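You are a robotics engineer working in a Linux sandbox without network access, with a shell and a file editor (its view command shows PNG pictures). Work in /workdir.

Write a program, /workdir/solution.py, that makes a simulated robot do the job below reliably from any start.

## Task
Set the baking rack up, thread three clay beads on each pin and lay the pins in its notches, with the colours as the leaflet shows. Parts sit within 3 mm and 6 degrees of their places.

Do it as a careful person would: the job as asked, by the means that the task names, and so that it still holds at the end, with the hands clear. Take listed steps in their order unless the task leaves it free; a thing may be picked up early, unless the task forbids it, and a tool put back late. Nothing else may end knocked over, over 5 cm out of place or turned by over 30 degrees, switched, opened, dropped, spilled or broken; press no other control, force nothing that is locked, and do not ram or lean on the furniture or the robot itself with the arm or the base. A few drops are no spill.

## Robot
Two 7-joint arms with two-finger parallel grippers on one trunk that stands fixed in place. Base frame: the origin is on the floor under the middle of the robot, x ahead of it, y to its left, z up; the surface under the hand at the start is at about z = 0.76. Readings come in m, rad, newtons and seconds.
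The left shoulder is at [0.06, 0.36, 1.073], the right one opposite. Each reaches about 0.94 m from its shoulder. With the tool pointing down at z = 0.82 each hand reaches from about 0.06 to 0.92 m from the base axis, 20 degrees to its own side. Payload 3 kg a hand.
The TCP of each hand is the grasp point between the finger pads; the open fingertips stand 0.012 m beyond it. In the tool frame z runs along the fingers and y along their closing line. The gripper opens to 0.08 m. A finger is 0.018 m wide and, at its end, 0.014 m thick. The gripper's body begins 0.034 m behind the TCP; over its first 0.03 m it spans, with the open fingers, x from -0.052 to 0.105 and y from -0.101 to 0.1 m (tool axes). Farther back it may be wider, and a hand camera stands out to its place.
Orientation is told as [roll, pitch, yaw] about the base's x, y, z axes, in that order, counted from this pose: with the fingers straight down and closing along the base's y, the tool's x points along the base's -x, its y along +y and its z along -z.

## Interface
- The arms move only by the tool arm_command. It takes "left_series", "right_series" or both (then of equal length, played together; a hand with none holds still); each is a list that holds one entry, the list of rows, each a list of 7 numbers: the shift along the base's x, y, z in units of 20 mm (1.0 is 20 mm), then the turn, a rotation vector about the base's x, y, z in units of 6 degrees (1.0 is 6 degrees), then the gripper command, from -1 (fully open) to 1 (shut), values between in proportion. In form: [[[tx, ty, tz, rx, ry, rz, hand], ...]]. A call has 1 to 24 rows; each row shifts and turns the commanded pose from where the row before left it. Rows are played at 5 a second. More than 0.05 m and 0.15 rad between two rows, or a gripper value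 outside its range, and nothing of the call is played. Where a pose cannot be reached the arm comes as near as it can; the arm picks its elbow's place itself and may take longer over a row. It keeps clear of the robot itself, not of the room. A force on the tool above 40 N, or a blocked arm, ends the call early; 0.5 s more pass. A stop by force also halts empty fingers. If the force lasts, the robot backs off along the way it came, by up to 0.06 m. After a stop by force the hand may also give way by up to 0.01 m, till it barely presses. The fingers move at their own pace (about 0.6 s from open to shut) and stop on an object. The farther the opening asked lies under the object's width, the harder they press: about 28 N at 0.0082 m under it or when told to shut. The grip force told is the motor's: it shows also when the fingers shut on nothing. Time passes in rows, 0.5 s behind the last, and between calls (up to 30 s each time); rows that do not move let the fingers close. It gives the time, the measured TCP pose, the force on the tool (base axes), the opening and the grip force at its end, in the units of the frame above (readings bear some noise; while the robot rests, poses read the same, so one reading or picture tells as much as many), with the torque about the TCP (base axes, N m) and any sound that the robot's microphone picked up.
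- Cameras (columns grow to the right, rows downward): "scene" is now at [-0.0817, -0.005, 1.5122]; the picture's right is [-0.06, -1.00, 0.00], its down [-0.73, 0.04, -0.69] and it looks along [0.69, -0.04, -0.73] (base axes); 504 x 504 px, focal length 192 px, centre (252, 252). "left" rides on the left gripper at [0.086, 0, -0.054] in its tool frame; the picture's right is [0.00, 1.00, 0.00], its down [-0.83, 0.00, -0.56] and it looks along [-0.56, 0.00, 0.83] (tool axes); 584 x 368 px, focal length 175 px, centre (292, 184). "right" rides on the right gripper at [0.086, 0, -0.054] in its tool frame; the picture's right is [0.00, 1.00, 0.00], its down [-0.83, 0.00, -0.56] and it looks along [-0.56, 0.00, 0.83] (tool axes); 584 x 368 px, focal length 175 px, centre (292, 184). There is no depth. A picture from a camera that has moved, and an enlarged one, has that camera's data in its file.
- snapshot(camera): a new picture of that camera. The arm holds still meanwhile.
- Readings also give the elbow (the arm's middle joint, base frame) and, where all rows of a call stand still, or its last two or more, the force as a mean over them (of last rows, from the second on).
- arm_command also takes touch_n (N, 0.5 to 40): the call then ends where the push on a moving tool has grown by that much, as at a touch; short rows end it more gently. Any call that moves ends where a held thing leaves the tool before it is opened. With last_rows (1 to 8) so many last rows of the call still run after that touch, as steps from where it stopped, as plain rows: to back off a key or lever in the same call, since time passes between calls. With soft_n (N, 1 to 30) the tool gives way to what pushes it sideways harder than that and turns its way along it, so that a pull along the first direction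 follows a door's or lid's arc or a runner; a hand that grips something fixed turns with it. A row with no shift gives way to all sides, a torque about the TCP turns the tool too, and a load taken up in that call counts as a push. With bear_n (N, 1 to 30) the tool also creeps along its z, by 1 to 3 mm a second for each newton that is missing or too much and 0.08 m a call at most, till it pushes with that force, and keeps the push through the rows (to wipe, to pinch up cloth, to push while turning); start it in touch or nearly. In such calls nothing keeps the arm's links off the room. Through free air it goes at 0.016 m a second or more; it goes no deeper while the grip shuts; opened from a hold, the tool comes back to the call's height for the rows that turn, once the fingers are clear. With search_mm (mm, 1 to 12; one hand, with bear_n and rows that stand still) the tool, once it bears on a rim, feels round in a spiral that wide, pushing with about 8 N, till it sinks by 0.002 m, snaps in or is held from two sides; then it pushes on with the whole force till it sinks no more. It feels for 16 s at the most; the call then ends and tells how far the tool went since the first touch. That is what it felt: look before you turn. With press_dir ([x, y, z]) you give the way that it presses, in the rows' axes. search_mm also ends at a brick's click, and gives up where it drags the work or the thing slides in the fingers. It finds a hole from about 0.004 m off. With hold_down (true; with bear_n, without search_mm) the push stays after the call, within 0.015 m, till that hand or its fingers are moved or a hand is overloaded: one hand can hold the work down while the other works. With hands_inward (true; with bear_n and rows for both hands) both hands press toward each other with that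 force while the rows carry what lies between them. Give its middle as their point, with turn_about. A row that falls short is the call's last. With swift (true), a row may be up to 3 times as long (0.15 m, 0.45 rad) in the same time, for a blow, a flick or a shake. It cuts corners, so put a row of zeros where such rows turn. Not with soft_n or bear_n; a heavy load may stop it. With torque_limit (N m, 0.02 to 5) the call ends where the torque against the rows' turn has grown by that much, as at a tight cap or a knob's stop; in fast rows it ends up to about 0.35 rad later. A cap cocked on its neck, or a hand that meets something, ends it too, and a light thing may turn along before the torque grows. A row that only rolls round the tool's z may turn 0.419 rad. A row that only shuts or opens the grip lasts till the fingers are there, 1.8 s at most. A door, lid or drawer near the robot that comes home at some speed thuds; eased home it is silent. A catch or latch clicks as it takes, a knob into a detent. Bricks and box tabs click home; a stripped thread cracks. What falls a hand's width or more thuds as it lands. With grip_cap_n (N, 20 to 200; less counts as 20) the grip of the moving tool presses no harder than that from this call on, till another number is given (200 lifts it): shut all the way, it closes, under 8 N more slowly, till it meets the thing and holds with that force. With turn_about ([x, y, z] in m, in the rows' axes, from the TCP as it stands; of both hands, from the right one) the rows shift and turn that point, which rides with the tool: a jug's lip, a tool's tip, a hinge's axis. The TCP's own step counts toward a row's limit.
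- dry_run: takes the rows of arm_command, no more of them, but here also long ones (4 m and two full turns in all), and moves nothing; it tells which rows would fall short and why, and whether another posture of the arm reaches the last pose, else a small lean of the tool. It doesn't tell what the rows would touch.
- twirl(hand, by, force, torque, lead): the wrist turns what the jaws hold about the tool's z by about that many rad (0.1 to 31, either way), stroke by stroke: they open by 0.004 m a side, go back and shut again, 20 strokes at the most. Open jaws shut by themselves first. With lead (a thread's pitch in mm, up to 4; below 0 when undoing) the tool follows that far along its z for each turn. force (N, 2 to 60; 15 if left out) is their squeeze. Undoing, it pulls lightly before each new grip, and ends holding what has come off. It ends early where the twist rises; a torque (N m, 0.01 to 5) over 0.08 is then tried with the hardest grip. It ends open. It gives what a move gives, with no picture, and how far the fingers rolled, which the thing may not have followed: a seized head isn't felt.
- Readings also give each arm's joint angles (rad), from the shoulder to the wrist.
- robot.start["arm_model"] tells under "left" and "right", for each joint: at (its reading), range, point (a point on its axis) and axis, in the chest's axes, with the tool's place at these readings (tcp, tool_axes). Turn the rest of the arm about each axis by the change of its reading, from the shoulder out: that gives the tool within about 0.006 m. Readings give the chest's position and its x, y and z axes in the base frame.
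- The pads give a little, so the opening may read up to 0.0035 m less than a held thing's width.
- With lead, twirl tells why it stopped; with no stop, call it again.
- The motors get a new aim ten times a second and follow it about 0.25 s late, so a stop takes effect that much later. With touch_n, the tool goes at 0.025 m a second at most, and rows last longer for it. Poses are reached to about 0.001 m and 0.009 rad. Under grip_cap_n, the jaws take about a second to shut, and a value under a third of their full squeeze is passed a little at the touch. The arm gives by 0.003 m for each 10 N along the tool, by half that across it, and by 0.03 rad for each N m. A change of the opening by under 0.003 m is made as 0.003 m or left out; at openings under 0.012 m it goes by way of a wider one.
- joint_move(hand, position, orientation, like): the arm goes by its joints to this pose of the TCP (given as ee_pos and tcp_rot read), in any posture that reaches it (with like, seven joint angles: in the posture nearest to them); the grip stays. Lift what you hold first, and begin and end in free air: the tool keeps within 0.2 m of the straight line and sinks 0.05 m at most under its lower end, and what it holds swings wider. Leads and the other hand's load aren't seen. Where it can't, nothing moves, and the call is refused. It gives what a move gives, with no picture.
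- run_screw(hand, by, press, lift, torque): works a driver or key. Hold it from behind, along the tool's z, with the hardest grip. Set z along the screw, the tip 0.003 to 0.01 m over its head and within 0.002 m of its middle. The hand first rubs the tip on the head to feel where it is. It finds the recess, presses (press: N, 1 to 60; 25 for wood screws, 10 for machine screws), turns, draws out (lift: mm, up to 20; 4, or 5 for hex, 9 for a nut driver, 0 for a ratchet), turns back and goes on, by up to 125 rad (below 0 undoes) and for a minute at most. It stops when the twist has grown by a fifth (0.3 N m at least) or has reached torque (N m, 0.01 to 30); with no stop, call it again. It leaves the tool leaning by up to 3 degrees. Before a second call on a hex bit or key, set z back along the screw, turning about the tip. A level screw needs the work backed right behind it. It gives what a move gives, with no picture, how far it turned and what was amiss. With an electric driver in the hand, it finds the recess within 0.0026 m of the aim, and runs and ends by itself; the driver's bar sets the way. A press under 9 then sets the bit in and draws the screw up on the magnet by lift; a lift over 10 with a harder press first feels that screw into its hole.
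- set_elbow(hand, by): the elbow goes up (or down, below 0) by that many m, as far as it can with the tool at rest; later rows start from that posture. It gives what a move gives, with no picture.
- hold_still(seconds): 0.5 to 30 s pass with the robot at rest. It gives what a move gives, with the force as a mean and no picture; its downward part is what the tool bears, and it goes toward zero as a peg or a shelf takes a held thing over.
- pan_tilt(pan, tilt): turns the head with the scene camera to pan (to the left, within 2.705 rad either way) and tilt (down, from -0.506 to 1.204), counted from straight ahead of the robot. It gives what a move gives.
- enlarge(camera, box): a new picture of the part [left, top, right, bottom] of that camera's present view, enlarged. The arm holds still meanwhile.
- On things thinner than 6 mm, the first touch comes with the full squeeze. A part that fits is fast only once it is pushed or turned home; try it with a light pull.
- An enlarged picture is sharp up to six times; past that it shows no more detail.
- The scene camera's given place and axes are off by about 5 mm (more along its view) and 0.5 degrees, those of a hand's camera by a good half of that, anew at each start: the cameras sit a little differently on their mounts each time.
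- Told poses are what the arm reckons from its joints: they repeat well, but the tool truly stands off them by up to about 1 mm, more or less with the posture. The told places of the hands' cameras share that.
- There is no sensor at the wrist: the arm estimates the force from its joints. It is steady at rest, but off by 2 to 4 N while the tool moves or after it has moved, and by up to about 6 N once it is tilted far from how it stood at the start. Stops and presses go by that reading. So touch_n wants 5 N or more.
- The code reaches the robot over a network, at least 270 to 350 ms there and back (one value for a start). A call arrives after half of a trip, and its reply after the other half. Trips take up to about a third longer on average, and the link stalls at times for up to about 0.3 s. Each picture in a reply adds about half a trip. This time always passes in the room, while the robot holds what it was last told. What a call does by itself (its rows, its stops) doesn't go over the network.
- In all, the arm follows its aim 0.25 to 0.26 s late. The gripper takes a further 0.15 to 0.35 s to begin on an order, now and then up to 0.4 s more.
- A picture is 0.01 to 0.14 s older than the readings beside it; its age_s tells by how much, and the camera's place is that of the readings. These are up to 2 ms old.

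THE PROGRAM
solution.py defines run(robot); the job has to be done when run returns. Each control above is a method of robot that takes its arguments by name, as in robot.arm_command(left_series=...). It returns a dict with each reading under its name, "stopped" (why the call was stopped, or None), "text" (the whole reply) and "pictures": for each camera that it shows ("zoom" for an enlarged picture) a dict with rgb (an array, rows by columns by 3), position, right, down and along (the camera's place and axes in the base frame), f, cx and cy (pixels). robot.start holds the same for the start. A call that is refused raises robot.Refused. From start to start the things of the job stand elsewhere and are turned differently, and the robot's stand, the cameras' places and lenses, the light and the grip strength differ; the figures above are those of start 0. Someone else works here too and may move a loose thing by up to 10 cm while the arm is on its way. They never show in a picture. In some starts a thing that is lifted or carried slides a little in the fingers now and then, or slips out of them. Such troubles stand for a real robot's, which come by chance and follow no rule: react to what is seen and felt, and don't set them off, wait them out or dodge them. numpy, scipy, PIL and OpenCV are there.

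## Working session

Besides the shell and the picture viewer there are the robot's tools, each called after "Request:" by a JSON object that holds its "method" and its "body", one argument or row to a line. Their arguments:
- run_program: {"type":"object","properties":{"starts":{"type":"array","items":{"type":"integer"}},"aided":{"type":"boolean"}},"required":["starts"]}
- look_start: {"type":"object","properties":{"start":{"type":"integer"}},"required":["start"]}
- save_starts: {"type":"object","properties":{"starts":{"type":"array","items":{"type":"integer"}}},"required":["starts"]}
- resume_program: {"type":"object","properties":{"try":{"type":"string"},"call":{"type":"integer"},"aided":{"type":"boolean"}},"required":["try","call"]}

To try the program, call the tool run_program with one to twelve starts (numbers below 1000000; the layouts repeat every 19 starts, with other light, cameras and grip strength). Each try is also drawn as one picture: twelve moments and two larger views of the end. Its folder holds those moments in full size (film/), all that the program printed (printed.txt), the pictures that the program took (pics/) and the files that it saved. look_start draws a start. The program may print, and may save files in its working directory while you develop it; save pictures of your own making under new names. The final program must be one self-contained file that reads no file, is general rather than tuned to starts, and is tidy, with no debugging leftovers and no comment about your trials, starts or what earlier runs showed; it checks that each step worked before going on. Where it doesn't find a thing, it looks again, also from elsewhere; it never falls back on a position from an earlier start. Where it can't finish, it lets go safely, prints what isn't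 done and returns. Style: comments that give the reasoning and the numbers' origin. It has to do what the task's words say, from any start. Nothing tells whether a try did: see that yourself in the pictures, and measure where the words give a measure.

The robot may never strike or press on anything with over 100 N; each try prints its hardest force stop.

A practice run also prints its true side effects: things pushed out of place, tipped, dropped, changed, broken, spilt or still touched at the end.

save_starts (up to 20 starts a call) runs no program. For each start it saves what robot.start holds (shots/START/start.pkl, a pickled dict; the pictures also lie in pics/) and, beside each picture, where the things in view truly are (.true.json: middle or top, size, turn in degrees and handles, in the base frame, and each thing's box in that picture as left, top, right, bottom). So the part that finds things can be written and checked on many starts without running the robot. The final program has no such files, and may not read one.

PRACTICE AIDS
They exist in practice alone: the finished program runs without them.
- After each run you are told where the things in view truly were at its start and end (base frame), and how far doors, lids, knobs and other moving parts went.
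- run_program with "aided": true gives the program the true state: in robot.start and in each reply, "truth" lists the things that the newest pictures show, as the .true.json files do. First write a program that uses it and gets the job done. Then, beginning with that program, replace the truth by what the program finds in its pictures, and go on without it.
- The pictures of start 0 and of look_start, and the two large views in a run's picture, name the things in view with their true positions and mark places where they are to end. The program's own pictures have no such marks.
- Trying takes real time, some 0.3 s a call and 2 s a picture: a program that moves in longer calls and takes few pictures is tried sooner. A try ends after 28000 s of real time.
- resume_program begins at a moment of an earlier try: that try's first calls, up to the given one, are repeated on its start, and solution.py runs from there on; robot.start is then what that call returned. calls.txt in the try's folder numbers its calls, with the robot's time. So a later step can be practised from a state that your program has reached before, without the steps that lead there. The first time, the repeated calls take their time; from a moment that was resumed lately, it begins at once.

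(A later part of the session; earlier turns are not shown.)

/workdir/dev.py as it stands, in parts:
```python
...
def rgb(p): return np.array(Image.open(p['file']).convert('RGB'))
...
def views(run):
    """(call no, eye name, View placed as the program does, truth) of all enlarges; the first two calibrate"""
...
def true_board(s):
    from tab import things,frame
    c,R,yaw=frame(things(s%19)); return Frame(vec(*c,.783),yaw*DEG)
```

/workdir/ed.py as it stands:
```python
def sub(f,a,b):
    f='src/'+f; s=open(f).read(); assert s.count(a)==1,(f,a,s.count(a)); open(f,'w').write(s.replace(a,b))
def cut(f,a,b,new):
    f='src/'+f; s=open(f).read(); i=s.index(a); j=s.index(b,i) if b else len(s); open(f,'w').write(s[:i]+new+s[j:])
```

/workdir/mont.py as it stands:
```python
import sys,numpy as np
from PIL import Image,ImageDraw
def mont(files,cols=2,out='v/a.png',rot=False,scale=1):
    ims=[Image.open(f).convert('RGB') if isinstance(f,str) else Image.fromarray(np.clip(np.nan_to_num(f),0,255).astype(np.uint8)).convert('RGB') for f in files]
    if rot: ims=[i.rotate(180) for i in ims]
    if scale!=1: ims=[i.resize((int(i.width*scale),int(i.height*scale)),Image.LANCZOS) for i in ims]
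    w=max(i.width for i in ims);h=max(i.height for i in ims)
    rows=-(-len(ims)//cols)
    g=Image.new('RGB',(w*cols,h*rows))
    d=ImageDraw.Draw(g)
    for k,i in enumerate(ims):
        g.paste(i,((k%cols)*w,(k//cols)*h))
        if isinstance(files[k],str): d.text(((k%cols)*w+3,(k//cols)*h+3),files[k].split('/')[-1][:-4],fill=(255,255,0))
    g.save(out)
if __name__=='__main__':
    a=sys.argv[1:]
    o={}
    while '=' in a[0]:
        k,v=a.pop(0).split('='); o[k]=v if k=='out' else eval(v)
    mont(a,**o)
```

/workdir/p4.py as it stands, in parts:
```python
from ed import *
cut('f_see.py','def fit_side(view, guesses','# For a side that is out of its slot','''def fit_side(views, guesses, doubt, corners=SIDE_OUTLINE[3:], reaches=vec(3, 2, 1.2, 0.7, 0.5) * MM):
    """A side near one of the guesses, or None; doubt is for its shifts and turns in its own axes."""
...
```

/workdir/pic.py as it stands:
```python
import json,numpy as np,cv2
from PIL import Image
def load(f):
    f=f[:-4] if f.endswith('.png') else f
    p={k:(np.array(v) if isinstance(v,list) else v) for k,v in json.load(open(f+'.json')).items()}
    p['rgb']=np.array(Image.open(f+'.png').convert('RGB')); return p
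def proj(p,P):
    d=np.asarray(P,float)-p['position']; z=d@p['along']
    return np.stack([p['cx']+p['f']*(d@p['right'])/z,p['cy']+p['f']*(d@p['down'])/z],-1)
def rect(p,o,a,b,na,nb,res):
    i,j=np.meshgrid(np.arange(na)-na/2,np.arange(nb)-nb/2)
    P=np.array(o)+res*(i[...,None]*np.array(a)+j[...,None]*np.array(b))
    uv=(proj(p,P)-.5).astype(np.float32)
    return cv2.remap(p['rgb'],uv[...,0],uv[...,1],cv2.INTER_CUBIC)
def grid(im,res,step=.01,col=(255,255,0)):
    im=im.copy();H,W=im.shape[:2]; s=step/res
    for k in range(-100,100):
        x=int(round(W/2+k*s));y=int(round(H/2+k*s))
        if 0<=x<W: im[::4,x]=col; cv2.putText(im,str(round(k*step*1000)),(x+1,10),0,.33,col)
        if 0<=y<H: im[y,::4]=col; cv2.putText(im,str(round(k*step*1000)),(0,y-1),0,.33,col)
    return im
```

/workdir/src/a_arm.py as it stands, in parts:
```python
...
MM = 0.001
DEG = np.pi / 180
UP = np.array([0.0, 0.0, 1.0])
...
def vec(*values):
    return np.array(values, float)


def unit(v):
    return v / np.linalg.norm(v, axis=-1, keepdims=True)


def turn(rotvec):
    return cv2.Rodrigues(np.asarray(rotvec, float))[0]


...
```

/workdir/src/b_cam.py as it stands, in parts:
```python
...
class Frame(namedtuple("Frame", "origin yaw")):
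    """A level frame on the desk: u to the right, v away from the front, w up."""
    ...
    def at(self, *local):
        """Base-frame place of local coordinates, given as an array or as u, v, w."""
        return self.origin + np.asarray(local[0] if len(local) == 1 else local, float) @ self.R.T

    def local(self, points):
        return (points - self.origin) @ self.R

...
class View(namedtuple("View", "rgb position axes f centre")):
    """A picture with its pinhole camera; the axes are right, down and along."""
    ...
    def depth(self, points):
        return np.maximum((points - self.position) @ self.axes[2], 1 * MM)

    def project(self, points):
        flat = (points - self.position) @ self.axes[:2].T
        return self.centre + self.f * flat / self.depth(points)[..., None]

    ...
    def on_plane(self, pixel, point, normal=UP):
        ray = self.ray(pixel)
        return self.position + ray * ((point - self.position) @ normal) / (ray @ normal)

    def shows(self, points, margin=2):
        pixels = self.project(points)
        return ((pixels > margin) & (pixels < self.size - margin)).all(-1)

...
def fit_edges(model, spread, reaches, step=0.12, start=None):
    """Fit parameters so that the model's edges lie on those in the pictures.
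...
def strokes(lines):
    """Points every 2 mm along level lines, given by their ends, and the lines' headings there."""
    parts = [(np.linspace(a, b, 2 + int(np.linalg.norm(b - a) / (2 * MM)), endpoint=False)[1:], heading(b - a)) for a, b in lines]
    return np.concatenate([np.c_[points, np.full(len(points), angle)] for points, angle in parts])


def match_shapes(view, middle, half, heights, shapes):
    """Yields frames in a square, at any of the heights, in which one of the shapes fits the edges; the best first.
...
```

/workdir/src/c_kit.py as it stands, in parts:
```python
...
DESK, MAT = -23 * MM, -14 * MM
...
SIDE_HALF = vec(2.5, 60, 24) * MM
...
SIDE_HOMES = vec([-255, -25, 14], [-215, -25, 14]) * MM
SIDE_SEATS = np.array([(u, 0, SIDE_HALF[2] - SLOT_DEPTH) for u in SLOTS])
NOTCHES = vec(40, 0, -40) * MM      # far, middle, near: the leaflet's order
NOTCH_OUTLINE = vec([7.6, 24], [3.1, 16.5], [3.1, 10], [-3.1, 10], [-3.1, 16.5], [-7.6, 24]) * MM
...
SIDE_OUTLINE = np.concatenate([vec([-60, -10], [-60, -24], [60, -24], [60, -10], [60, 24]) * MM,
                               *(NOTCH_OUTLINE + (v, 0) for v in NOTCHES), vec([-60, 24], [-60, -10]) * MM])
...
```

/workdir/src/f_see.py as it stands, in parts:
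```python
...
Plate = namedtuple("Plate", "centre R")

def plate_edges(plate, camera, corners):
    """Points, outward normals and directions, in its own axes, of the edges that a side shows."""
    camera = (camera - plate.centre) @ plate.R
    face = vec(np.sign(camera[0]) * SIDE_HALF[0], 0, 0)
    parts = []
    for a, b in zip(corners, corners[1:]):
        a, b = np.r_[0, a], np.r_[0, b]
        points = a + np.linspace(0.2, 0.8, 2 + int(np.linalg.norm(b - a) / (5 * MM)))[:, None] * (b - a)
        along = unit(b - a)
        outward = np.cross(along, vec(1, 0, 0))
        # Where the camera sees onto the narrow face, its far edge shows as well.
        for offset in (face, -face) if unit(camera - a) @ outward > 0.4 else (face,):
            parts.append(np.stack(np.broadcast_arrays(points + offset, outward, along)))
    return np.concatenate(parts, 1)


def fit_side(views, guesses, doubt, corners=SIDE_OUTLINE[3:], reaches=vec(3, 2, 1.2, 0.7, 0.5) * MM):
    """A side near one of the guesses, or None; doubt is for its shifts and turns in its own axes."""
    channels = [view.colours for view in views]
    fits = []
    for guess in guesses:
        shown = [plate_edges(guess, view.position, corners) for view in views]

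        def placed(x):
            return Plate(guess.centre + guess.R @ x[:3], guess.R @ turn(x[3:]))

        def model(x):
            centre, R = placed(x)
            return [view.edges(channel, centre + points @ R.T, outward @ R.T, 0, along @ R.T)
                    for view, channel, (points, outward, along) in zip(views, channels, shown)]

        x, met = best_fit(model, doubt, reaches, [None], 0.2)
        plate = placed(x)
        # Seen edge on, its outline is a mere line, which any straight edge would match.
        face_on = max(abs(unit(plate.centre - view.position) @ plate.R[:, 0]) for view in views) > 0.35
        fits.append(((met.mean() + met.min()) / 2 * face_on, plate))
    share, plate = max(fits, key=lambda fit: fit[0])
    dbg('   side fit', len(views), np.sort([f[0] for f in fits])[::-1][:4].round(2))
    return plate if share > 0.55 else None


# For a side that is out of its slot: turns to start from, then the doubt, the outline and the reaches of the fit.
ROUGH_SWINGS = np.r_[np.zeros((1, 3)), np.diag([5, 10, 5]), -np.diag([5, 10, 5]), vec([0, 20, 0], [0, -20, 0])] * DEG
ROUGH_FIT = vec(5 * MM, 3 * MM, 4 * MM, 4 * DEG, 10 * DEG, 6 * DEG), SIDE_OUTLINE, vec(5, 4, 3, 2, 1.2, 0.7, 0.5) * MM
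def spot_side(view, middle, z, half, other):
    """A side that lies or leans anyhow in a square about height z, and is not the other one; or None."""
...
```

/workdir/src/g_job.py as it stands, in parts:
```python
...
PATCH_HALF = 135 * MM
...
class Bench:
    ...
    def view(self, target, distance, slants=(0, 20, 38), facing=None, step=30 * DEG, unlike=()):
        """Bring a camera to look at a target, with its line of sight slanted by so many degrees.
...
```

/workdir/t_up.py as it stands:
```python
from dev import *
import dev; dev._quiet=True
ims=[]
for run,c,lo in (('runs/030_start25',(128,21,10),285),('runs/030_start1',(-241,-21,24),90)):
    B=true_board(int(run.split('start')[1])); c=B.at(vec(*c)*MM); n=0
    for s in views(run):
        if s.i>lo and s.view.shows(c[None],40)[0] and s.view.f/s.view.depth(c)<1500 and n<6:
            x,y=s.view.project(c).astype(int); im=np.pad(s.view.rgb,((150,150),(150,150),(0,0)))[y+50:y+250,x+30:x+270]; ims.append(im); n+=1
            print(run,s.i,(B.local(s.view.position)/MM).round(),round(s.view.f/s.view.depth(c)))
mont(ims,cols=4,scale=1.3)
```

```bash
cd /workdir && python3 t_up.py; for r in 023_start5 025_start63; do grep -n -B6 -A3 "fingers are empty\|left the tool" runs/$r/dbg.txt | grep -v fit | cut -c1-170 | head -14; done
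```

```text
runs/030_start25 295 [-151.  -38.  154.] 1197
runs/030_start25 430 [   2. -174.  219.] 1121
runs/030_start25 436 [290.  49. 270.] 938
runs/030_start25 442 [  45. -170.  269.] 872
runs/030_start25 445 [ 45.  52. 270.] 934
runs/030_start25 622 [ 289. -107.  220.] 1373
runs/030_start1 99 [-165.  -27.  262.] 1436
runs/030_start1 123 [-167. -179.  215.] 1223
runs/030_start1 161 [-199.   53.  261.] 1202
runs/030_start1 181 [-196. -167.  262.] 1255
runs/030_start1 239 [-353.   53.  216.] 1454
runs/030_start1 254 [-352. -167.  216.] 1445
82-  in hand [-0.2  0.   0.1] [-0.8 -0.3 -0.4]
83-  thread tilt 27 touched False [ 0.1 -0.3  0.2] [ 0.7 -1.7  0.1]
86-bead 1 of the near pin left tilt 28 open 0.04
88:TROUBLE the left hand's fingers are empty 603.8 [-0.04  -0.175  0.003]
89-TROUBLE no hand can look there 617.7 [-0.046 -0.164  0.108]
90-TROUBLE no hand can look there 621.1 [-0.039 -0.161  0.108]
91-TROUBLE no hand can look there 623.8 [-0.039 -0.161  0.108]
25-  base [-1.5  0.1  1.3] -0.0
27-  side 1 at [-1.5  0.4 -0.8] [ 0.1 -0.1  0.1]
28-side 1 left 0 [-38.   8.  20.]
29-  untwist left [-2.9  1.6  2.4  2.4 -0.9  2.1  1. ]
30:STOP call 111 stopped in row 9 (left hand): the held thing left the tool; the commanded pose is now the 
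31:TROUBLE the left hand's fingers are empty 240.0 [-0.099  0.001  0.199]
33-  base [-0.6  0.5  1.4] 0.1
```

View /workdir/v/a.png

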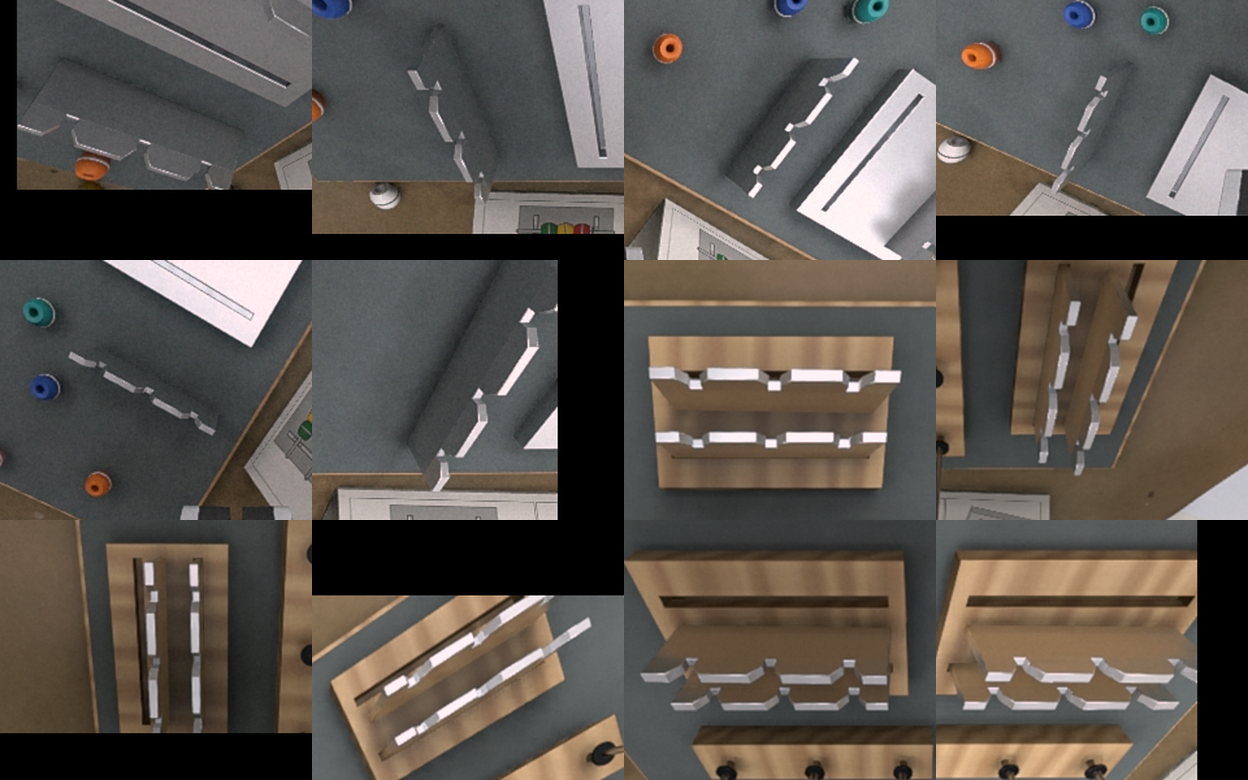

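```bash
cd /workdir && cat > mk_fs.py <<'E'
from dev import *
import dev; dev._quiet=True
rng=np.random.default_rng(0); out=[]
for run in sorted(glob.glob('runs/02[6-9]_*')+glob.glob('runs/03[01]_*')+['runs/025_start63']):
    s=int(run.split('start')[1]); B=true_board(s)
    try: S=views(run)
    except Exception as e: print(run,'skip',type(e)); continue
    slots=np.r_[B.at(SIDE_HOMES),B.at(SIDE_SEATS)]
    groups={}; other=None; neg=[]
    for sh in S:
        sides=[t for t in sh.truth if 'side' in t['name']]
        ins=[t for t in sides if np.linalg.norm(slots-t['centre'],axis=1).min()<4*MM and t['tilt']<3]
        loose=[t for t in sides if t not in ins]
        if len(ins)==1 and loose: other=Plate(np.array(ins[0]['centre']),B.R)
        if other is None or sh.width<0.01 or sh.view.position[2]<B.origin[2]+0.12: continue
        mid=sh.view.on_plane(sh.view.size/2,B.at(0,0,MAT+7*MM)); sc=sh.view.f/sh.view.depth(mid)
        if not 600<sc<2000: continue
        rec=dict(run=run,i=sh.i,view=sh.view._replace(rgb=sh.view.rgb.astype(np.float16)),mid=mid,other=other,z=B.origin[2],sides=sides,B=(B.origin,B.yaw))
        rec['view']=tuple(rec['view']); rec['other']=tuple(other)
        vis=[t for t in loose if np.abs((np.array(t['centre'])-mid)[:2]).max()<0.11 and sh.view.shows(np.array([t['centre']]),50)[0] and t['centre'][2]<B.origin[2]+0.06]
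        if vis: groups.setdefault(tuple((np.array(vis[0]['centre'])/0.005).round()),[]).append(dict(rec,t=vis[0]))
        elif not [t for t in loose if np.abs((np.array(t['centre'])-mid)[:2]).max()<0.2] and sc<1300: neg.append(dict(rec,t=None))
    for g in groups.values():
        out+=[g[k] for k in sorted(rng.permutation(len(g))[:4])]
        print(run,(B.local(np.array(g[0]['t']['centre']))/MM).round(),g[0]['t']['tilt'],len(g))
    out+=[neg[k] for k in rng.permutation(len(neg))[:3]]
pickle.dump(out,open('fs.pkl','wb')); print(len(out),sum(r['t'] is None for r in out))
E
python3 mk_fs.py
```

```text
runs/027_start1 [18. -0.  2.] 90 4
runs/027_start12 [-213.  -24.   14.] 6 3
runs/027_start2 [-69.   0.  -2.] 115 4
runs/027_start3 [-86. -12. -12.] 90 2
runs/027_start4 [-39.  -2.  19.] 5 3
runs/027_start6 [35. -3.  2.] 90 4
runs/027_start7 [-253.  -25.   14.] 4 3
runs/027_start9 [-131.  -76.   31.] 17 5
runs/027_start9 [-256.  -25.   14.] 4 3
runs/028_start0 [-70. -12.  -2.] 64 26
runs/028_start1 [-236.  -26.   24.] 0 3
runs/028_start1 [-237.   10.   24.] 0 7
runs/028_start10 [4. 3. 2.] 90 10
runs/028_start2 [-83.   0.  -4.] 107 17
runs/028_start3 [-58.   9.   2.] 90 3
runs/028_start3 [-57.  40.   2.] 90 5
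runs/028_start7 [-84.  32.  -4.] 108 3
runs/028_start7 [-85.  64. -12.] 90 9
runs/029_start0 [-67.  -9.  -1.] 61 3
runs/029_start0 [  32. -138.  -12.] 90 2
runs/029_start0 [38. -1. 50.] 90 3
runs/029_start10 [28.  2.  2.] 90 7
runs/029_start10 [-255.  -26.   50.] 90 6
runs/029_start10 [39.  2. 19.] 5 1
runs/029_start7 [-90.  21. -12.] 90 4
runs/029_start7 [-85.  75. -12.] 90 2
runs/029_start7 [ 182. -104.  -12.] 90 2
runs/029_start7 [ 166. -105.  -12.] 90 4
runs/029_start7 [ 162. -105.  -12.] 90 2
runs/029_start7 [39.  1. 50.] 90 3
runs/030_start1 [-240.  -23.   24.] 0 62
runs/030_start21 [39. -0. 19.] 5 1
runs/030_start23 [-69. -12.  -1.] 63 3
runs/030_start23 [  -7. -125.   10.] 0 4
runs/030_start25 [-66. -16.  -1.] 61 3
runs/030_start27 [-176.  -17.    7.] 79 7
runs/030_start28 [-245.  -26.   24.] 0 4
runs/030_start28 [-184.  -30.    7.] 80 4
runs/030_start28 [-182.  -69.   -3.] 112 12
runs/030_start28 [110. -32.  10.] 180 14
runs/031_start28 skip <class 'IndexError'>
177 45
```

```bash
cd /workdir && sed -i 's/ or sh.width<0.01 or / or /' mk_fs.py && python3 mk_fs.py | grep -E "start25|^[0-9]" ; cat > t_spot.py <<'E'
from dev import *
import dev; dev._quiet=True
from multiprocessing import Pool
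cv2.setNumThreads(1)
D=pickle.load(open('fs.pkl','rb'))
def one(k):
    r=D[k]; v=View(np.float32(r['view'][0]),*r['view'][1:]); t0=time.time()
    p=spot_side(v,r['mid'],r['z'],PATCH_HALF,Plate(*r['other']))
    if p is None: return k,None,time.time()-t0
    if r['t'] is None: return k,999,time.time()-t0
    d=np.array(r['t']['centre'])-p.centre; s=unit(p.centre-v.position)
    return k,float(np.hypot(np.linalg.norm(np.cross(d,s)),0.3*(d@s))/MM),time.time()-t0
if __name__=='__main__':
    with Pool(2) as P: R=P.map(one,range(len(D)),1)
    pickle.dump(R,open('spot_res.pkl','wb'))
    rows={}
    for k,e,t in R:
        r=D[k]
        if r['t']: 
            key=(r['run'][5:],tuple((Frame(*r['B']).local(np.array(r['t']['centre']))/0.005).round()*5),r['t']['tilt']//10*10)
            rows.setdefault(key,[]).append(f"{k}:"+('-' if e is None else f'{e:.0f}'))
    for key,v in rows.items():
        if any(x.endswith('-') or int(x.split(':')[1])>10 for x in v): print(key[0],np.array(key[1]),key[2],*v)
    pos=[e for k,e,t in R if D[k]['t']]; neg=[(k) for k,e,t in R if not D[k]['t'] and e]
    print('hit',sum(e is not None and e<=10 for e in pos),'near',sum(e is not None and 10<e<=50 for e in pos),'wrong',sum(e is not None and e>50 for e in pos),'miss',sum(e is None for e in pos),'false',neg,'time',np.mean([t for _,_,t in R]))
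E
timeout 570 python3 t_spot.py
```

```text
runs/030_start25 [-66. -16.  -1.] 61 3
runs/030_start25 [-72.  42.  -3.] 67 3
runs/030_start25 [129.  18.  10.] 0 3
198 45
027_start12 [-215.  -25.   15.] 0 5:75 6:12 7:13
027_start4 [-40.  -0.  20.] 0 15:- 16:- 17:-
027_start7 [-255.  -25.   15.] 0 23:48 24:54 25:-
027_start9 [-130.  -75.   30.] 10 27:99 28:51 29:- 30:63
027_start9 [-255.  -25.   15.] 0 31:37 32:64 33:35
028_start0 [-70. -10.  -0.] 60 34:- 35:1 36:- 37:-
028_start1 [-235.   10.   25.] 0 44:33 45:47 46:- 47:-
029_start0 [-65. -10.  -0.] 60 88:- 89:1 90:1
029_start0 [40. -0. 50.] 90 95:- 96:- 97:-
029_start10 [-255.  -25.   50.] 90 105:- 106:- 107:- 108:-
029_start10 [40.  0. 20.] 0 109:-
029_start7 [40.  0. 50.] 90 130:- 131:101 132:-
030_start1 [-240.  -25.   25.] 0 136:- 137:8 138:43 139:-
030_start21 [40. -0. 20.] 0 143:-
030_start23 [-70. -10.  -0.] 60 144:- 145:1 146:108
030_start23 [  -5. -125.   10.] 0 150:- 151:- 152:- 153:0
030_start25 [-65. -15.  -0.] 60 157:- 158:1 159:2
030_start25 [130.  20.  10.] 0 163:171 164:- 165:-
030_start27 [-175.  -15.    5.] 70 169:0 170:4 171:- 172:2
030_start28 [-245.  -25.   25.] 0 176:15 177:17 178:4 179:15
030_start28 [-245.  -35.   25.] 0 180:39 181:- 182:-
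030_start28 [-180.  -70.   -5.] 110 187:43 188:2 189:42 190:43
030_start28 [110. -30.  10.] 180 191:- 192:- 193:- 194:86
hit 91 near 15 wrong 10 miss 37 false [14, 18, 40, 55, 100, 155, 166, 167, 195, 197] time 3.2849687133172547
```

```bash
cd /workdir && cat > t_show.py <<'E'
from dev import *
import dev; dev._quiet=True
D=pickle.load(open('fs.pkl','rb')); ims=[]
for k in map(int,sys.argv[1:]):
    r=D[k]; v=View(np.float32(r['view'][0]),*r['view'][1:]); im=np.clip(v.rgb,0,255).astype(np.uint8).copy()
    cv2.putText(im,str(k),(5,20),0,0.7,(255,255,0),2)
    if r['t']: cv2.circle(im,tuple(v.project(np.array(r['t']['centre'])).astype(int).tolist()),3,(255,0,0),1)
    ims.append(im)
mont(ims,cols=4,scale=0.66)
E
python3 t_show.py 27 28 44 46 136 139 150 151 163 164 165 180 191 193 34 144
```

```text
(no output)
```

View /workdir/v/a.png

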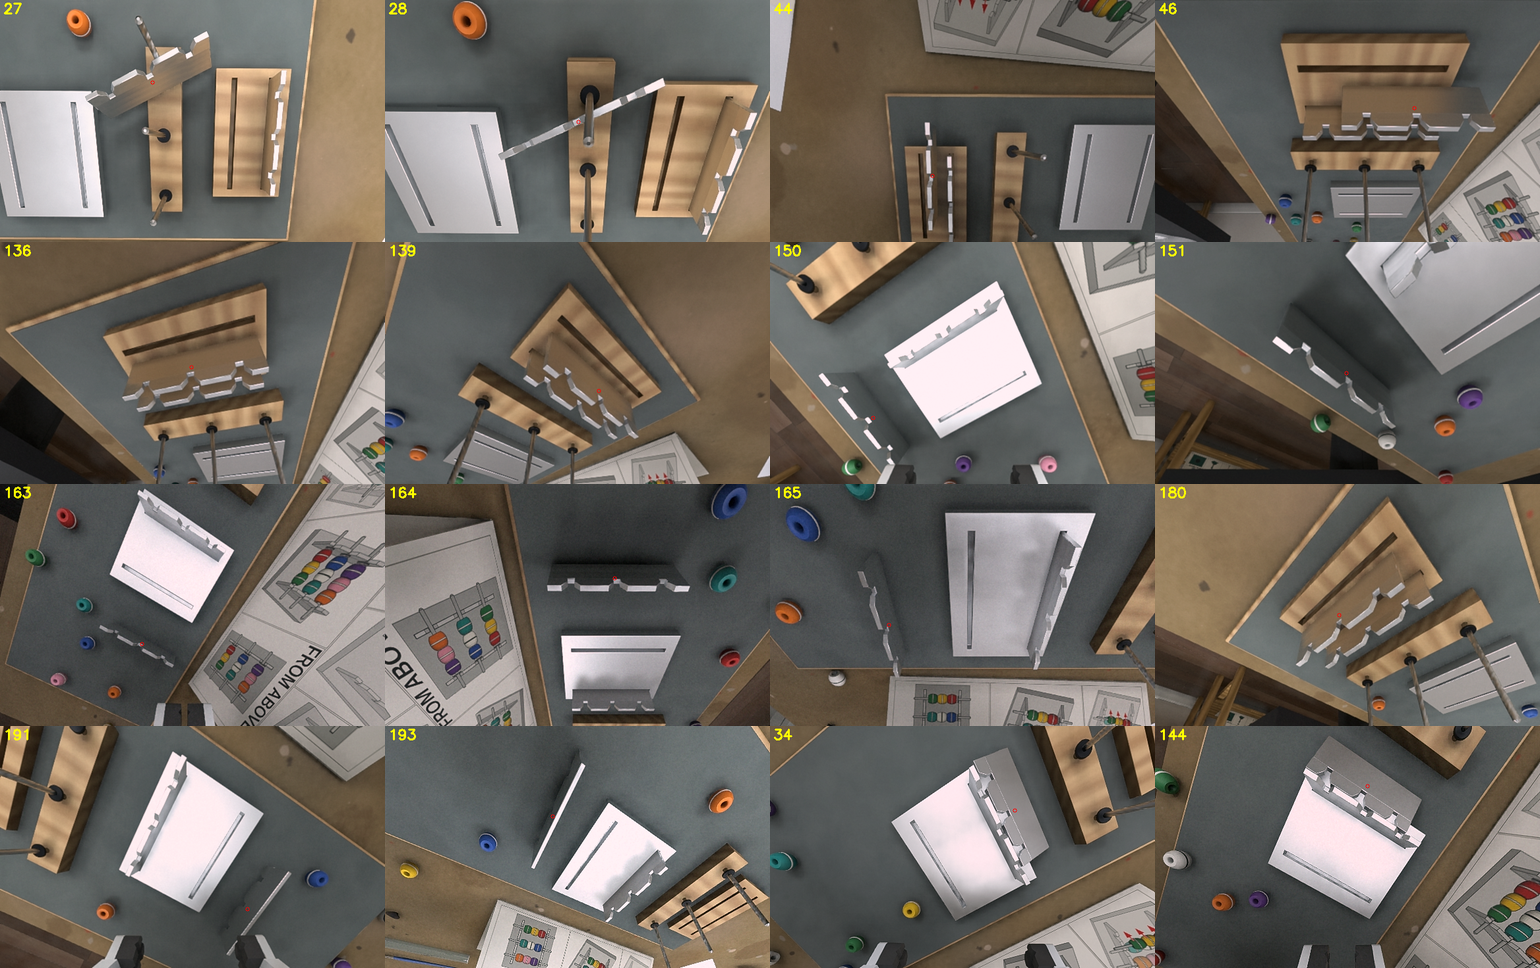

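```bash
cd /workdir && cp -r src src_v3 && python3 - <<'E'
from ed import *
cut('f_see.py','def plate_edges(','# For a side that is out of its slot: turns','''def plate_edges(plate, camera, corners):
    """Points, outward normals and directions, in its own axes, of the edges that a side shows.

    They come in three groups: those of its upper part that the camera sees
    running lengthwise, those that it sees running otherwise, and the lower ones.
    """
    camera = (camera - plate.centre) @ plate.R
    face = vec(np.sign(camera[0]) * SIDE_HALF[0], 0, 0)
    parts = []
    for a, b in zip(corners, corners[1:]):
        a, b = np.r_[0, a], np.r_[0, b]
        points = a + np.linspace(0.2, 0.8, 2 + int(np.linalg.norm(b - a) / (5 * MM)))[:, None] * (b - a)
        along = unit(b - a)
        outward = np.cross(along, vec(1, 0, 0))
        edges = [(points + face, outward, along)]
        # Where the camera sees onto the narrow face, its other three edges show as well.
        if unit(camera - a) @ outward > 0.4:
            edges += [(points - face, outward, along), (np.array([a, b]), np.array([-along, along]), vec(1, 0, 0))]
        parts += [np.stack(np.broadcast_arrays(*edge)) for edge in edges]
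    points, _, along = edges = np.concatenate(parts, 1)
    lengthwise = np.abs((unit(np.cross(along, points - camera)) * unit(np.cross(vec(0, 1, 0), points - camera))).sum(1)) > np.cos(20 * DEG)
    upper = points[:, 2] > -20 * MM
    return edges[:, upper & lengthwise], edges[:, upper & ~lengthwise], edges[:, ~upper]


def fit_side(views, guesses, doubt, corners=SIDE_OUTLINE[3:], reaches=vec(3, 2, 1.2, 0.7, 0.5) * MM):
    """A side near one of the guesses, or None; doubt is for its shifts and turns in its own axes."""
    channels = [view.colours for view in views]
    fits = []
    for guess in guesses:
        shown = [plate_edges(guess, view.position, corners) for view in views]

        def placed(x):
            return Plate(guess.centre + guess.R @ x[:3], guess.R @ turn(x[3:]))

        def model(x):
            centre, R = placed(x)
            return [view.edges(channel, centre + points @ R.T, outward @ R.T, 0, along @ R.T)
                    for view, channel, groups in zip(views, channels, shown) for points, outward, along in groups if len(points)]

        x, met = fit_edges(model, doubt, reaches, 0.2)
        met = iter(met)
        met = [[next(met) if g.shape[1] else np.zeros(0) for g in groups] for groups in shown]
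        fits.append((placed(x), met, x))
    return fits


''')
E
cat > t_cand.py <<'E'
from dev import *
import dev; dev._quiet=True
from multiprocessing import Pool
cv2.setNumThreads(1)
D=pickle.load(open('fs.pkl','rb'))
notch = np.r_[vec([12, 24]) * MM, NOTCH_OUTLINE, vec([-12, 24]) * MM] - (0, SIDE_HALF[2])
def crest(depth,shear=0): return strokes(line for v in NOTCHES for line in itertools.pairwise(notch @ vec([1,0],[shear,depth]) + (v, 0)))
teeth=[(-60,-47.6),(-32.4,-7.6),(7.6,32.4),(47.6,60)]
def tops(w): return strokes([(vec(a,y)*MM,vec(b,y)*MM) for a,b in teeth for y in(-2.5,2.5)]+[(vec(x,-2.5)*MM,vec(x,2.5)*MM) for t in teeth for x in t]*w)
def band(depth):
    c=np.r_[vec([60,0])*MM,*[notch[1:-1]*(1,depth)+(v,0) for v in NOTCHES],vec([-60,0])*MM]
    return strokes([l for y in(-2.5,2.5) for l in itertools.pairwise(c+(0,y*MM))])
SH={'1':crest(1),'.65':crest(.65),'.35':crest(.35),'s+':crest(.65,.5),'s-':crest(.65,-.5),'t1':tops(1),'t3':tops(3),'b3':band(.3),'b6':band(.6)}
def one(k):
    r=D[k]; v=View(np.float32(r['view'][0]),*r['view'][1:]); out={}
    other=Plate(*r['other']); oc=other.centre+24*MM*UP
    t=r['t']; c=np.array(t['centre'])+24*MM*UP
    for name,sh in SH.items():
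        cs=match_shapes(v,r['mid'],PATCH_HALF,r['z']+vec(23,39,55)*MM,[sh])
        cs=(x for x in cs if np.linalg.norm(np.cross(oc-x.origin,unit(x.origin-v.position)))>15*MM)
        d=[np.linalg.norm(np.cross(c-x.origin,unit(x.origin-v.position)))/MM for x in itertools.islice(cs,3)]
        out[name]=next((i for i,e in enumerate(d) if e<7),'-')
    return k,out
if __name__=='__main__':
    ks=[k for k,r in enumerate(D) if r['t'] and r['t']['tilt']<20 and k>25]
    with Pool(2) as P: R=P.map(one,ks,1)
    print(list(SH))
    for k,o in R: print(k,*o.values())
E
timeout 570 python3 t_cand.py
```

```text
['1', '.65', '.35', 's+', 's-', 't1', 't3', 'b3', 'b6']
27 - - - - - - - - -
28 - - - - - - - - -
29 2 - - - 1 0 0 - -
30 - - - - - - - - -
31 - - - - - - - - -
32 - - - - - - - - -
33 - - - - - - - - -
41 0 - 0 - - 0 0 - 0
42 0 0 - - - - 0 - 0
43 - - - - - 0 0 - -
44 - - - - - 0 0 - 0
45 - 2 0 - - 0 - - -
46 1 - - - - 0 0 - 0
47 0 - - - - - 0 - -
109 - - 0 - - 2 0 - 0
136 - - - - - - - - -
137 - - - - - 0 0 - -
138 - - - - - - - - -
139 - - - - - 0 0 - 2
143 - 1 - - - - - - -
150 0 0 - - - 0 0 - 0
151 - 0 0 - 0 0 0 - 0
152 - 0 2 0 - 0 0 - 0
153 0 0 0 - - 0 0 - 0
163 0 0 0 - - 0 2 - 0
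164 0 0 0 - - 0 - - 0
165 - - - - 0 0 0 - -
176 0 2 - - - 0 0 - 0
177 - 0 - - - 0 0 - 0
178 - - - - - 0 0 - 0
179 - - - - - 0 0 - 0
180 - 2 - 0 - 0 0 - 0
181 - 2 - - - 0 0 - 0
182 2 2 - - - 0 0 - 0
```

```bash
cd /workdir && cat > t_dump.py <<'E'
from dev import *
import dev; dev._quiet=True
from multiprocessing import Pool
from t_cand import SH,D
cv2.setNumThreads(1)
def one(k):
    r=D[k]; v=View(np.float32(r['view'][0]),*r['view'][1:]); out=[]
    other=Plate(*r['other']); oc=other.centre+24*MM*UP
    for kind,shapes,hs,n,leans,off in (('n',[SH['1'],SH['.65']],(-9,7,23,39,55),3,np.arange(-54,127,18),(1,0,1)),('t',[SH['t1']],(23,39,55),2,(90,72,108),(0,0,1))):
        cs=match_shapes(v,r['mid'],PATCH_HALF,r['z']+vec(*hs)*MM,shapes)
        cs=(x for x in cs if np.linalg.norm(np.cross(oc-x.origin,unit(x.origin-v.position)))>15*MM)
        for rank,crest in enumerate(itertools.islice(cs,n)):
            turns = [crest.R @ turn(vec(0, pitch, 0)) @ turn(vec(lean*DEG, 0, 0)) @ vec([0, 1, 0], [0, 0, 1], [1, 0, 0]) for lean in leans for pitch in vec(0, -12, 12) * DEG]
            for p,met,x in fit_side([v],[Plate(crest.origin - R @ (SIDE_HALF * off), R) for R in turns],*ROUGH_FIT):
                s=unit(p.centre-v.position); errs=[]
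                for t in r['sides']:
                    d=np.array(t['centre'])-p.centre; errs.append(np.hypot(np.linalg.norm(np.cross(d,s)),0.3*(d@s))/MM)
                e=999
                if r['t']: d=np.array(r['t']['centre'])-p.centre; e=np.hypot(np.linalg.norm(np.cross(d,s)),0.3*(d@s))/MM
                out.append(dict(kind=kind,rank=rank,e=e,eany=min(errs+[999]),n=[len(m) for m in met[0]],m=[int(m.sum()) for m in met[0]],face=abs(s@p.R[:,0]),apart=np.linalg.norm(np.cross(other.centre - p.centre, other.R[:, 1])),c=p.centre,R=p.R))
    return out
if __name__=='__main__':
    with Pool(2) as P: R=P.map(one,range(len(D)),1)
    pickle.dump(R,open('dump.pkl','wb'))
E
time python3 t_dump.py
```

```text
real	9m11.375s
user	18m10.931s
sys	0m3.892s
```

```bash
cd /workdir && cat > t_judge.py <<'E'
import pickle,numpy as np
D=pickle.load(open('fs.pkl','rb')); R=pickle.load(open('dump.pkl','rb'))
def J(w,mn):
    def f(c):
        s=np.array(c['m'])/np.maximum(c['n'],1)
        return (1-mn)*(s@np.array(w))/sum(w)+mn*min(s[:2])
    return f
judges={'all':lambda c:sum(c['m'])/sum(c['n']),'1 1 0':J((1,1,0),0),'1 1 .5':J((1,1,.5),0),'1 2 .5':J((1,2,.5),0),'1 1 1 m.3':J((1,1,1),.3),'1 1 .5 m.5':J((1,1,.5),.5),'count':lambda c:sum(c['m'])/130}
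for name,f in judges.items():
    rows=[]
    for r,cs in zip(D,R):
        cs=[c for c in cs if c['apart']>0.012]
        if not cs: rows.append((0,'bad',r['t'] is not None)); continue
        c=max(cs,key=f); rows.append((f(c),'hit' if c['e']<10 else 'other' if c['eany']<10 else 'near' if c['e']<50 else 'bad',r['t'] is not None))
    print(name,' | '.join(f"{th}: "+'/'.join(str(sum(s>th and k==kk for s,k,_ in rows)) for kk in('hit','other','near','bad')) for th in(.4,.45,.5,.55,.6,.65)))
f=judges['1 1 .5']
for k,(r,cs) in enumerate(zip(D,R)):
    cs=[c for c in cs if c['apart']>0.012]
    if cs:
        c=max(cs,key=f)
        if (c['eany']>10 and f(c)>.5) or (c['e']<10 and f(c)<.6): print(k,round(f(c),2),c['kind'],c['rank'],round(c['e']),round(c['eany']),c['m'],c['n'],round(c['face'],2),round(c['R'][2,2],2))
E
python3 t_judge.py
```

```text
all 0.4: 99/1/26/72 | 0.45: 99/1/26/69 | 0.5: 99/1/26/67 | 0.55: 99/1/26/63 | 0.6: 98/1/25/59 | 0.65: 98/1/22/49
1 1 0 0.4: 104/2/24/68 | 0.45: 104/2/24/66 | 0.5: 103/2/23/61 | 0.55: 102/2/23/54 | 0.6: 100/2/22/42 | 0.65: 96/1/14/27
1 1 .5 0.4: 103/2/21/72 | 0.45: 103/2/21/72 | 0.5: 103/2/21/68 | 0.55: 103/2/21/61 | 0.6: 101/1/20/50 | 0.65: 99/1/15/37
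1 2 .5 0.4: 109/2/18/67 | 0.45: 109/2/18/66 | 0.5: 109/2/17/59 | 0.55: 109/1/17/50 | 0.6: 103/1/16/41 | 0.65: 102/1/11/26
1 1 1 m.3 0.4: 105/2/24/67 | 0.45: 105/2/23/64 | 0.5: 105/2/23/56 | 0.55: 105/1/21/48 | 0.6: 103/1/20/45 | 0.65: 98/1/12/31
1 1 .5 m.5 0.4: 106/2/21/64 | 0.45: 106/2/20/59 | 0.5: 105/2/20/51 | 0.55: 102/1/17/41 | 0.6: 100/1/14/29 | 0.65: 96/1/8/18
count 0.4: 81/1/28/88 | 0.45: 81/1/28/88 | 0.5: 81/1/28/88 | 0.55: 81/1/28/88 | 0.6: 81/1/28/84 | 0.65: 81/1/28/84
0 0.57 n 0 999 15 [81, 7, 28] [122, 28, 28] 0.01 0.96
4 0.59 n 0 1 1 [11, 35, 28] [29, 58, 28] 0.99 0.08
5 0.63 t 0 112 112 [64, 23, 28] [108, 47, 28] 0.01 0.93
14 0.57 t 0 999 89 [81, 7, 28] [122, 28, 28] 0.01 0.96
24 0.78 n 0 42 42 [78, 8, 27] [87, 10, 56] 0.01 -0.84
26 0.57 t 0 999 90 [81, 7, 28] [122, 28, 28] 0.01 0.96
28 0.78 n 0 70 46 [69, 46, 26] [76, 79, 28] 0.01 0.93
32 0.74 n 0 41 41 [64, 42, 27] [79, 76, 28] 0.01 0.98
33 0.7 n 1 43 43 [51, 46, 27] [73, 82, 28] 0.01 0.99
34 0.62 n 1 43 25 [73, 26, 18] [108, 47, 28] 0.01 0.97
36 0.64 n 2 90 77 [82, 16, 27] [117, 38, 28] 0.01 0.92
37 0.64 n 1 44 27 [74, 27, 19] [108, 47, 28] 0.01 0.97
38 0.87 t 1 999 255 [108, 26, 28] [122, 33, 28] 0.01 1.0
39 0.51 n 0 999 227 [23, 12, 32] [29, 58, 56] 0.76 -0.75
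40 0.81 n 1 999 156 [29, 30, 28] [29, 58, 28] 0.93 0.0
45 0.69 n 0 47 31 [30, 21, 27] [33, 64, 28] 0.85 0.0
46 0.83 n 1 52 48 [62, 12, 27] [75, 12, 56] 0.01 -0.84
47 0.62 n 1 66 64 [29, 5, 26] [29, 58, 28] 0.92 0.34
48 0.69 n 2 999 175 [50, 48, 22] [64, 86, 28] 0.01 0.96
49 0.58 n 2 999 47 [72, 13, 27] [119, 36, 28] 0.01 0.76
50 0.64 t 0 999 471 [78, 15, 28] [122, 33, 28] 0.01 0.97
55 0.76 n 0 999 42 [83, 33, 27] [90, 65, 28] 0.01 0.98
56 0.74 t 0 999 252 [46, 54, 28] [82, 68, 28] 0.01 0.98
57 0.65 n 2 999 315 [83, 13, 28] [128, 27, 28] 0.01 0.98
62 0.64 t 1 999 389 [75, 15, 28] [125, 30, 28] 0.01 1.0
63 0.68 n 0 999 443 [67, 29, 28] [102, 53, 28] 0.01 0.98
71 0.72 t 1 115 94 [43, 54, 28] [76, 74, 28] 0.01 0.87
75 0.68 t 0 999 290 [42, 47, 28] [82, 68, 28] 0.01 0.99
77 0.79 t 1 999 347 [79, 28, 28] [114, 36, 28] 0.01 0.97
85 0.66 t 0 999 338 [67, 22, 28] [108, 42, 28] 0.01 0.98
86 0.65 t 1 999 265 [61, 30, 24] [108, 47, 28] 0.01 1.0
87 0.52 n 0 999 286 [18, 19, 19] [70, 22, 56] 0.05 -0.81
88 0.72 n 0 44 30 [74, 34, 22] [108, 47, 28] 0.02 0.97
96 0.74 n 0 44 44 [49, 9, 24] [78, 9, 56] 0.01 -0.8
97 0.57 n 1 105 105 [93, 2, 29] [116, 15, 30] 0.01 0.97
98 0.72 t 0 999 342 [65, 28, 28] [111, 39, 28] 0.01 0.98
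99 0.64 n 1 999 229 [46, 46, 21] [82, 68, 28] 0.03 0.97
100 0.73 n 0 999 188 [54, 47, 27] [79, 71, 28] 0.01 0.95
101 0.83 n 0 24 24 [44, 36, 27] [47, 40, 56] 0.01 -0.7
102 0.6 n 0 4 4 [24, 15, 26] [29, 73, 28] 0.71 0.06
103 0.76 n 0 25 25 [57, 18, 24] [64, 23, 56] 0.01 -0.74
104 0.56 n 2 73 73 [26, 8, 41] [29, 58, 56] 0.31 -0.79
105 0.73 t 0 59 59 [73, 22, 28] [125, 30, 28] 0.01 0.97
106 0.63 n 2 29 29 [55, 44, 15] [76, 74, 28] 0.01 0.93
107 0.57 n 1 57 19 [62, 16, 27] [102, 48, 28] 0.01 0.99
108 0.68 n 2 45 45 [60, 40, 22] [73, 82, 28] 0.01 0.97
109 0.52 n 2 89 89 [84, 3, 28] [125, 25, 28] 0.01 0.96
110 0.64 n 2 999 179 [49, 30, 27] [102, 48, 28] 0.01 0.98
111 0.65 n 2 999 235 [45, 41, 27] [82, 68, 28] 0.01 0.98
112 0.73 t 0 999 293 [70, 26, 28] [114, 36, 28] 0.01 1.0
130 0.56 n 2 126 82 [66, 20, 21] [108, 47, 28] 0.01 0.83
131 0.56 n 0 103 103 [22, 22, 26] [29, 102, 30] 0.34 -0.29
132 0.54 n 0 112 112 [28, 34, 20] [44, 87, 30] 0.55 -0.26
133 0.59 n 2 999 66 [80, 9, 28] [119, 31, 28] 0.01 0.85
134 0.76 n 2 999 400 [94, 26, 27] [102, 53, 28] 0.03 0.95
135 0.68 t 0 999 373 [51, 41, 27] [76, 74, 28] 0.07 0.96
136 0.81 n 1 25 25 [82, 37, 28] [94, 56, 28] 0.01 0.89
138 0.71 n 1 54 54 [28, 27, 28] [30, 77, 28] 0.91 0.8
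140 0.54 n 0 999 343 [26, 28, 7] [33, 64, 28] 0.93 -0.02
141 0.67 t 0 999 254 [80, 20, 28] [111, 44, 28] 0.01 1.0
142 0.67 n 0 999 277 [65, 33, 25] [86, 69, 28] 0.01 0.99
143 0.64 n 2 139 83 [74, 17, 28] [111, 39, 28] 0.01 0.84
144 0.69 t 1 137 113 [47, 44, 28] [64, 91, 28] 0.07 0.87
146 0.67 n 0 98 98 [71, 22, 27] [111, 39, 28] 0.01 0.61
154 0.64 t 0 999 345 [84, 13, 28] [125, 30, 28] 0.01 0.98
155 0.77 n 0 999 186 [49, 58, 28] [79, 71, 28] 0.01 0.96
156 0.52 n 2 999 341 [73, 14, 16] [120, 35, 28] 0.03 0.98
157 0.53 t 1 125 94 [103, 0, 27] [122, 28, 28] 0.01 0.96
161 0.68 n 1 81 81 [70, 5, 22] [90, 7, 56] 0.01 -0.6
162 0.65 n 0 17 17 [76, 25, 19] [114, 41, 28] 0.01 0.92
166 0.72 n 0 999 259 [53, 17, 26] [64, 23, 56] 0.01 -0.63
167 0.6 n 1 999 117 [24, 21, 35] [29, 58, 56] 0.68 0.07
168 0.56 n 0 999 229 [38, 33, 27] [58, 116, 30] 0.43 0.8
171 0.61 n 0 62 62 [47, 37, 22] [67, 88, 28] 0.02 0.95
173 0.79 t 0 999 343 [50, 56, 28] [87, 63, 28] 0.01 0.96
174 0.72 n 2 999 477 [72, 25, 24] [117, 33, 28] 0.01 0.97
175 0.68 t 1 999 248 [64, 23, 28] [114, 36, 28] 0.01 0.98
180 0.78 n 0 26 26 [68, 42, 27] [76, 74, 28] 0.01 0.93
181 0.78 n 0 40 40 [95, 24, 28] [105, 45, 28] 0.01 0.95
182 0.84 n 0 27 27 [99, 33, 28] [99, 56, 28] 0.01 0.87
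187 0.69 n 0 43 43 [26, 27, 49] [29, 68, 56] 0.55 -0.02
188 0.72 n 2 74 74 [27, 31, 28] [29, 83, 28] 0.72 0.0
189 0.7 n 0 42 42 [29, 21, 49] [29, 68, 56] 0.53 -0.01
190 0.81 n 0 59 59 [38, 46, 27] [38, 59, 56] 0.01 -0.57
191 0.65 n 2 195 64 [58, 29, 28] [102, 53, 28] 0.01 0.87
192 0.57 n 0 31 31 [21, 18, 26] [29, 78, 28] 0.74 0.14
193 0.65 n 0 45 45 [77, 15, 28] [117, 33, 28] 0.01 0.92
194 0.71 n 0 86 32 [26, 25, 25] [29, 58, 28] 0.94 0.7
195 0.84 n 0 999 183 [29, 35, 28] [29, 58, 28] 0.89 -0.02
196 0.62 n 1 999 150 [68, 17, 28] [111, 39, 28] 0.01 0.93
197 0.74 n 1 999 197 [29, 22, 52] [29, 58, 56] 0.99 0.18
```

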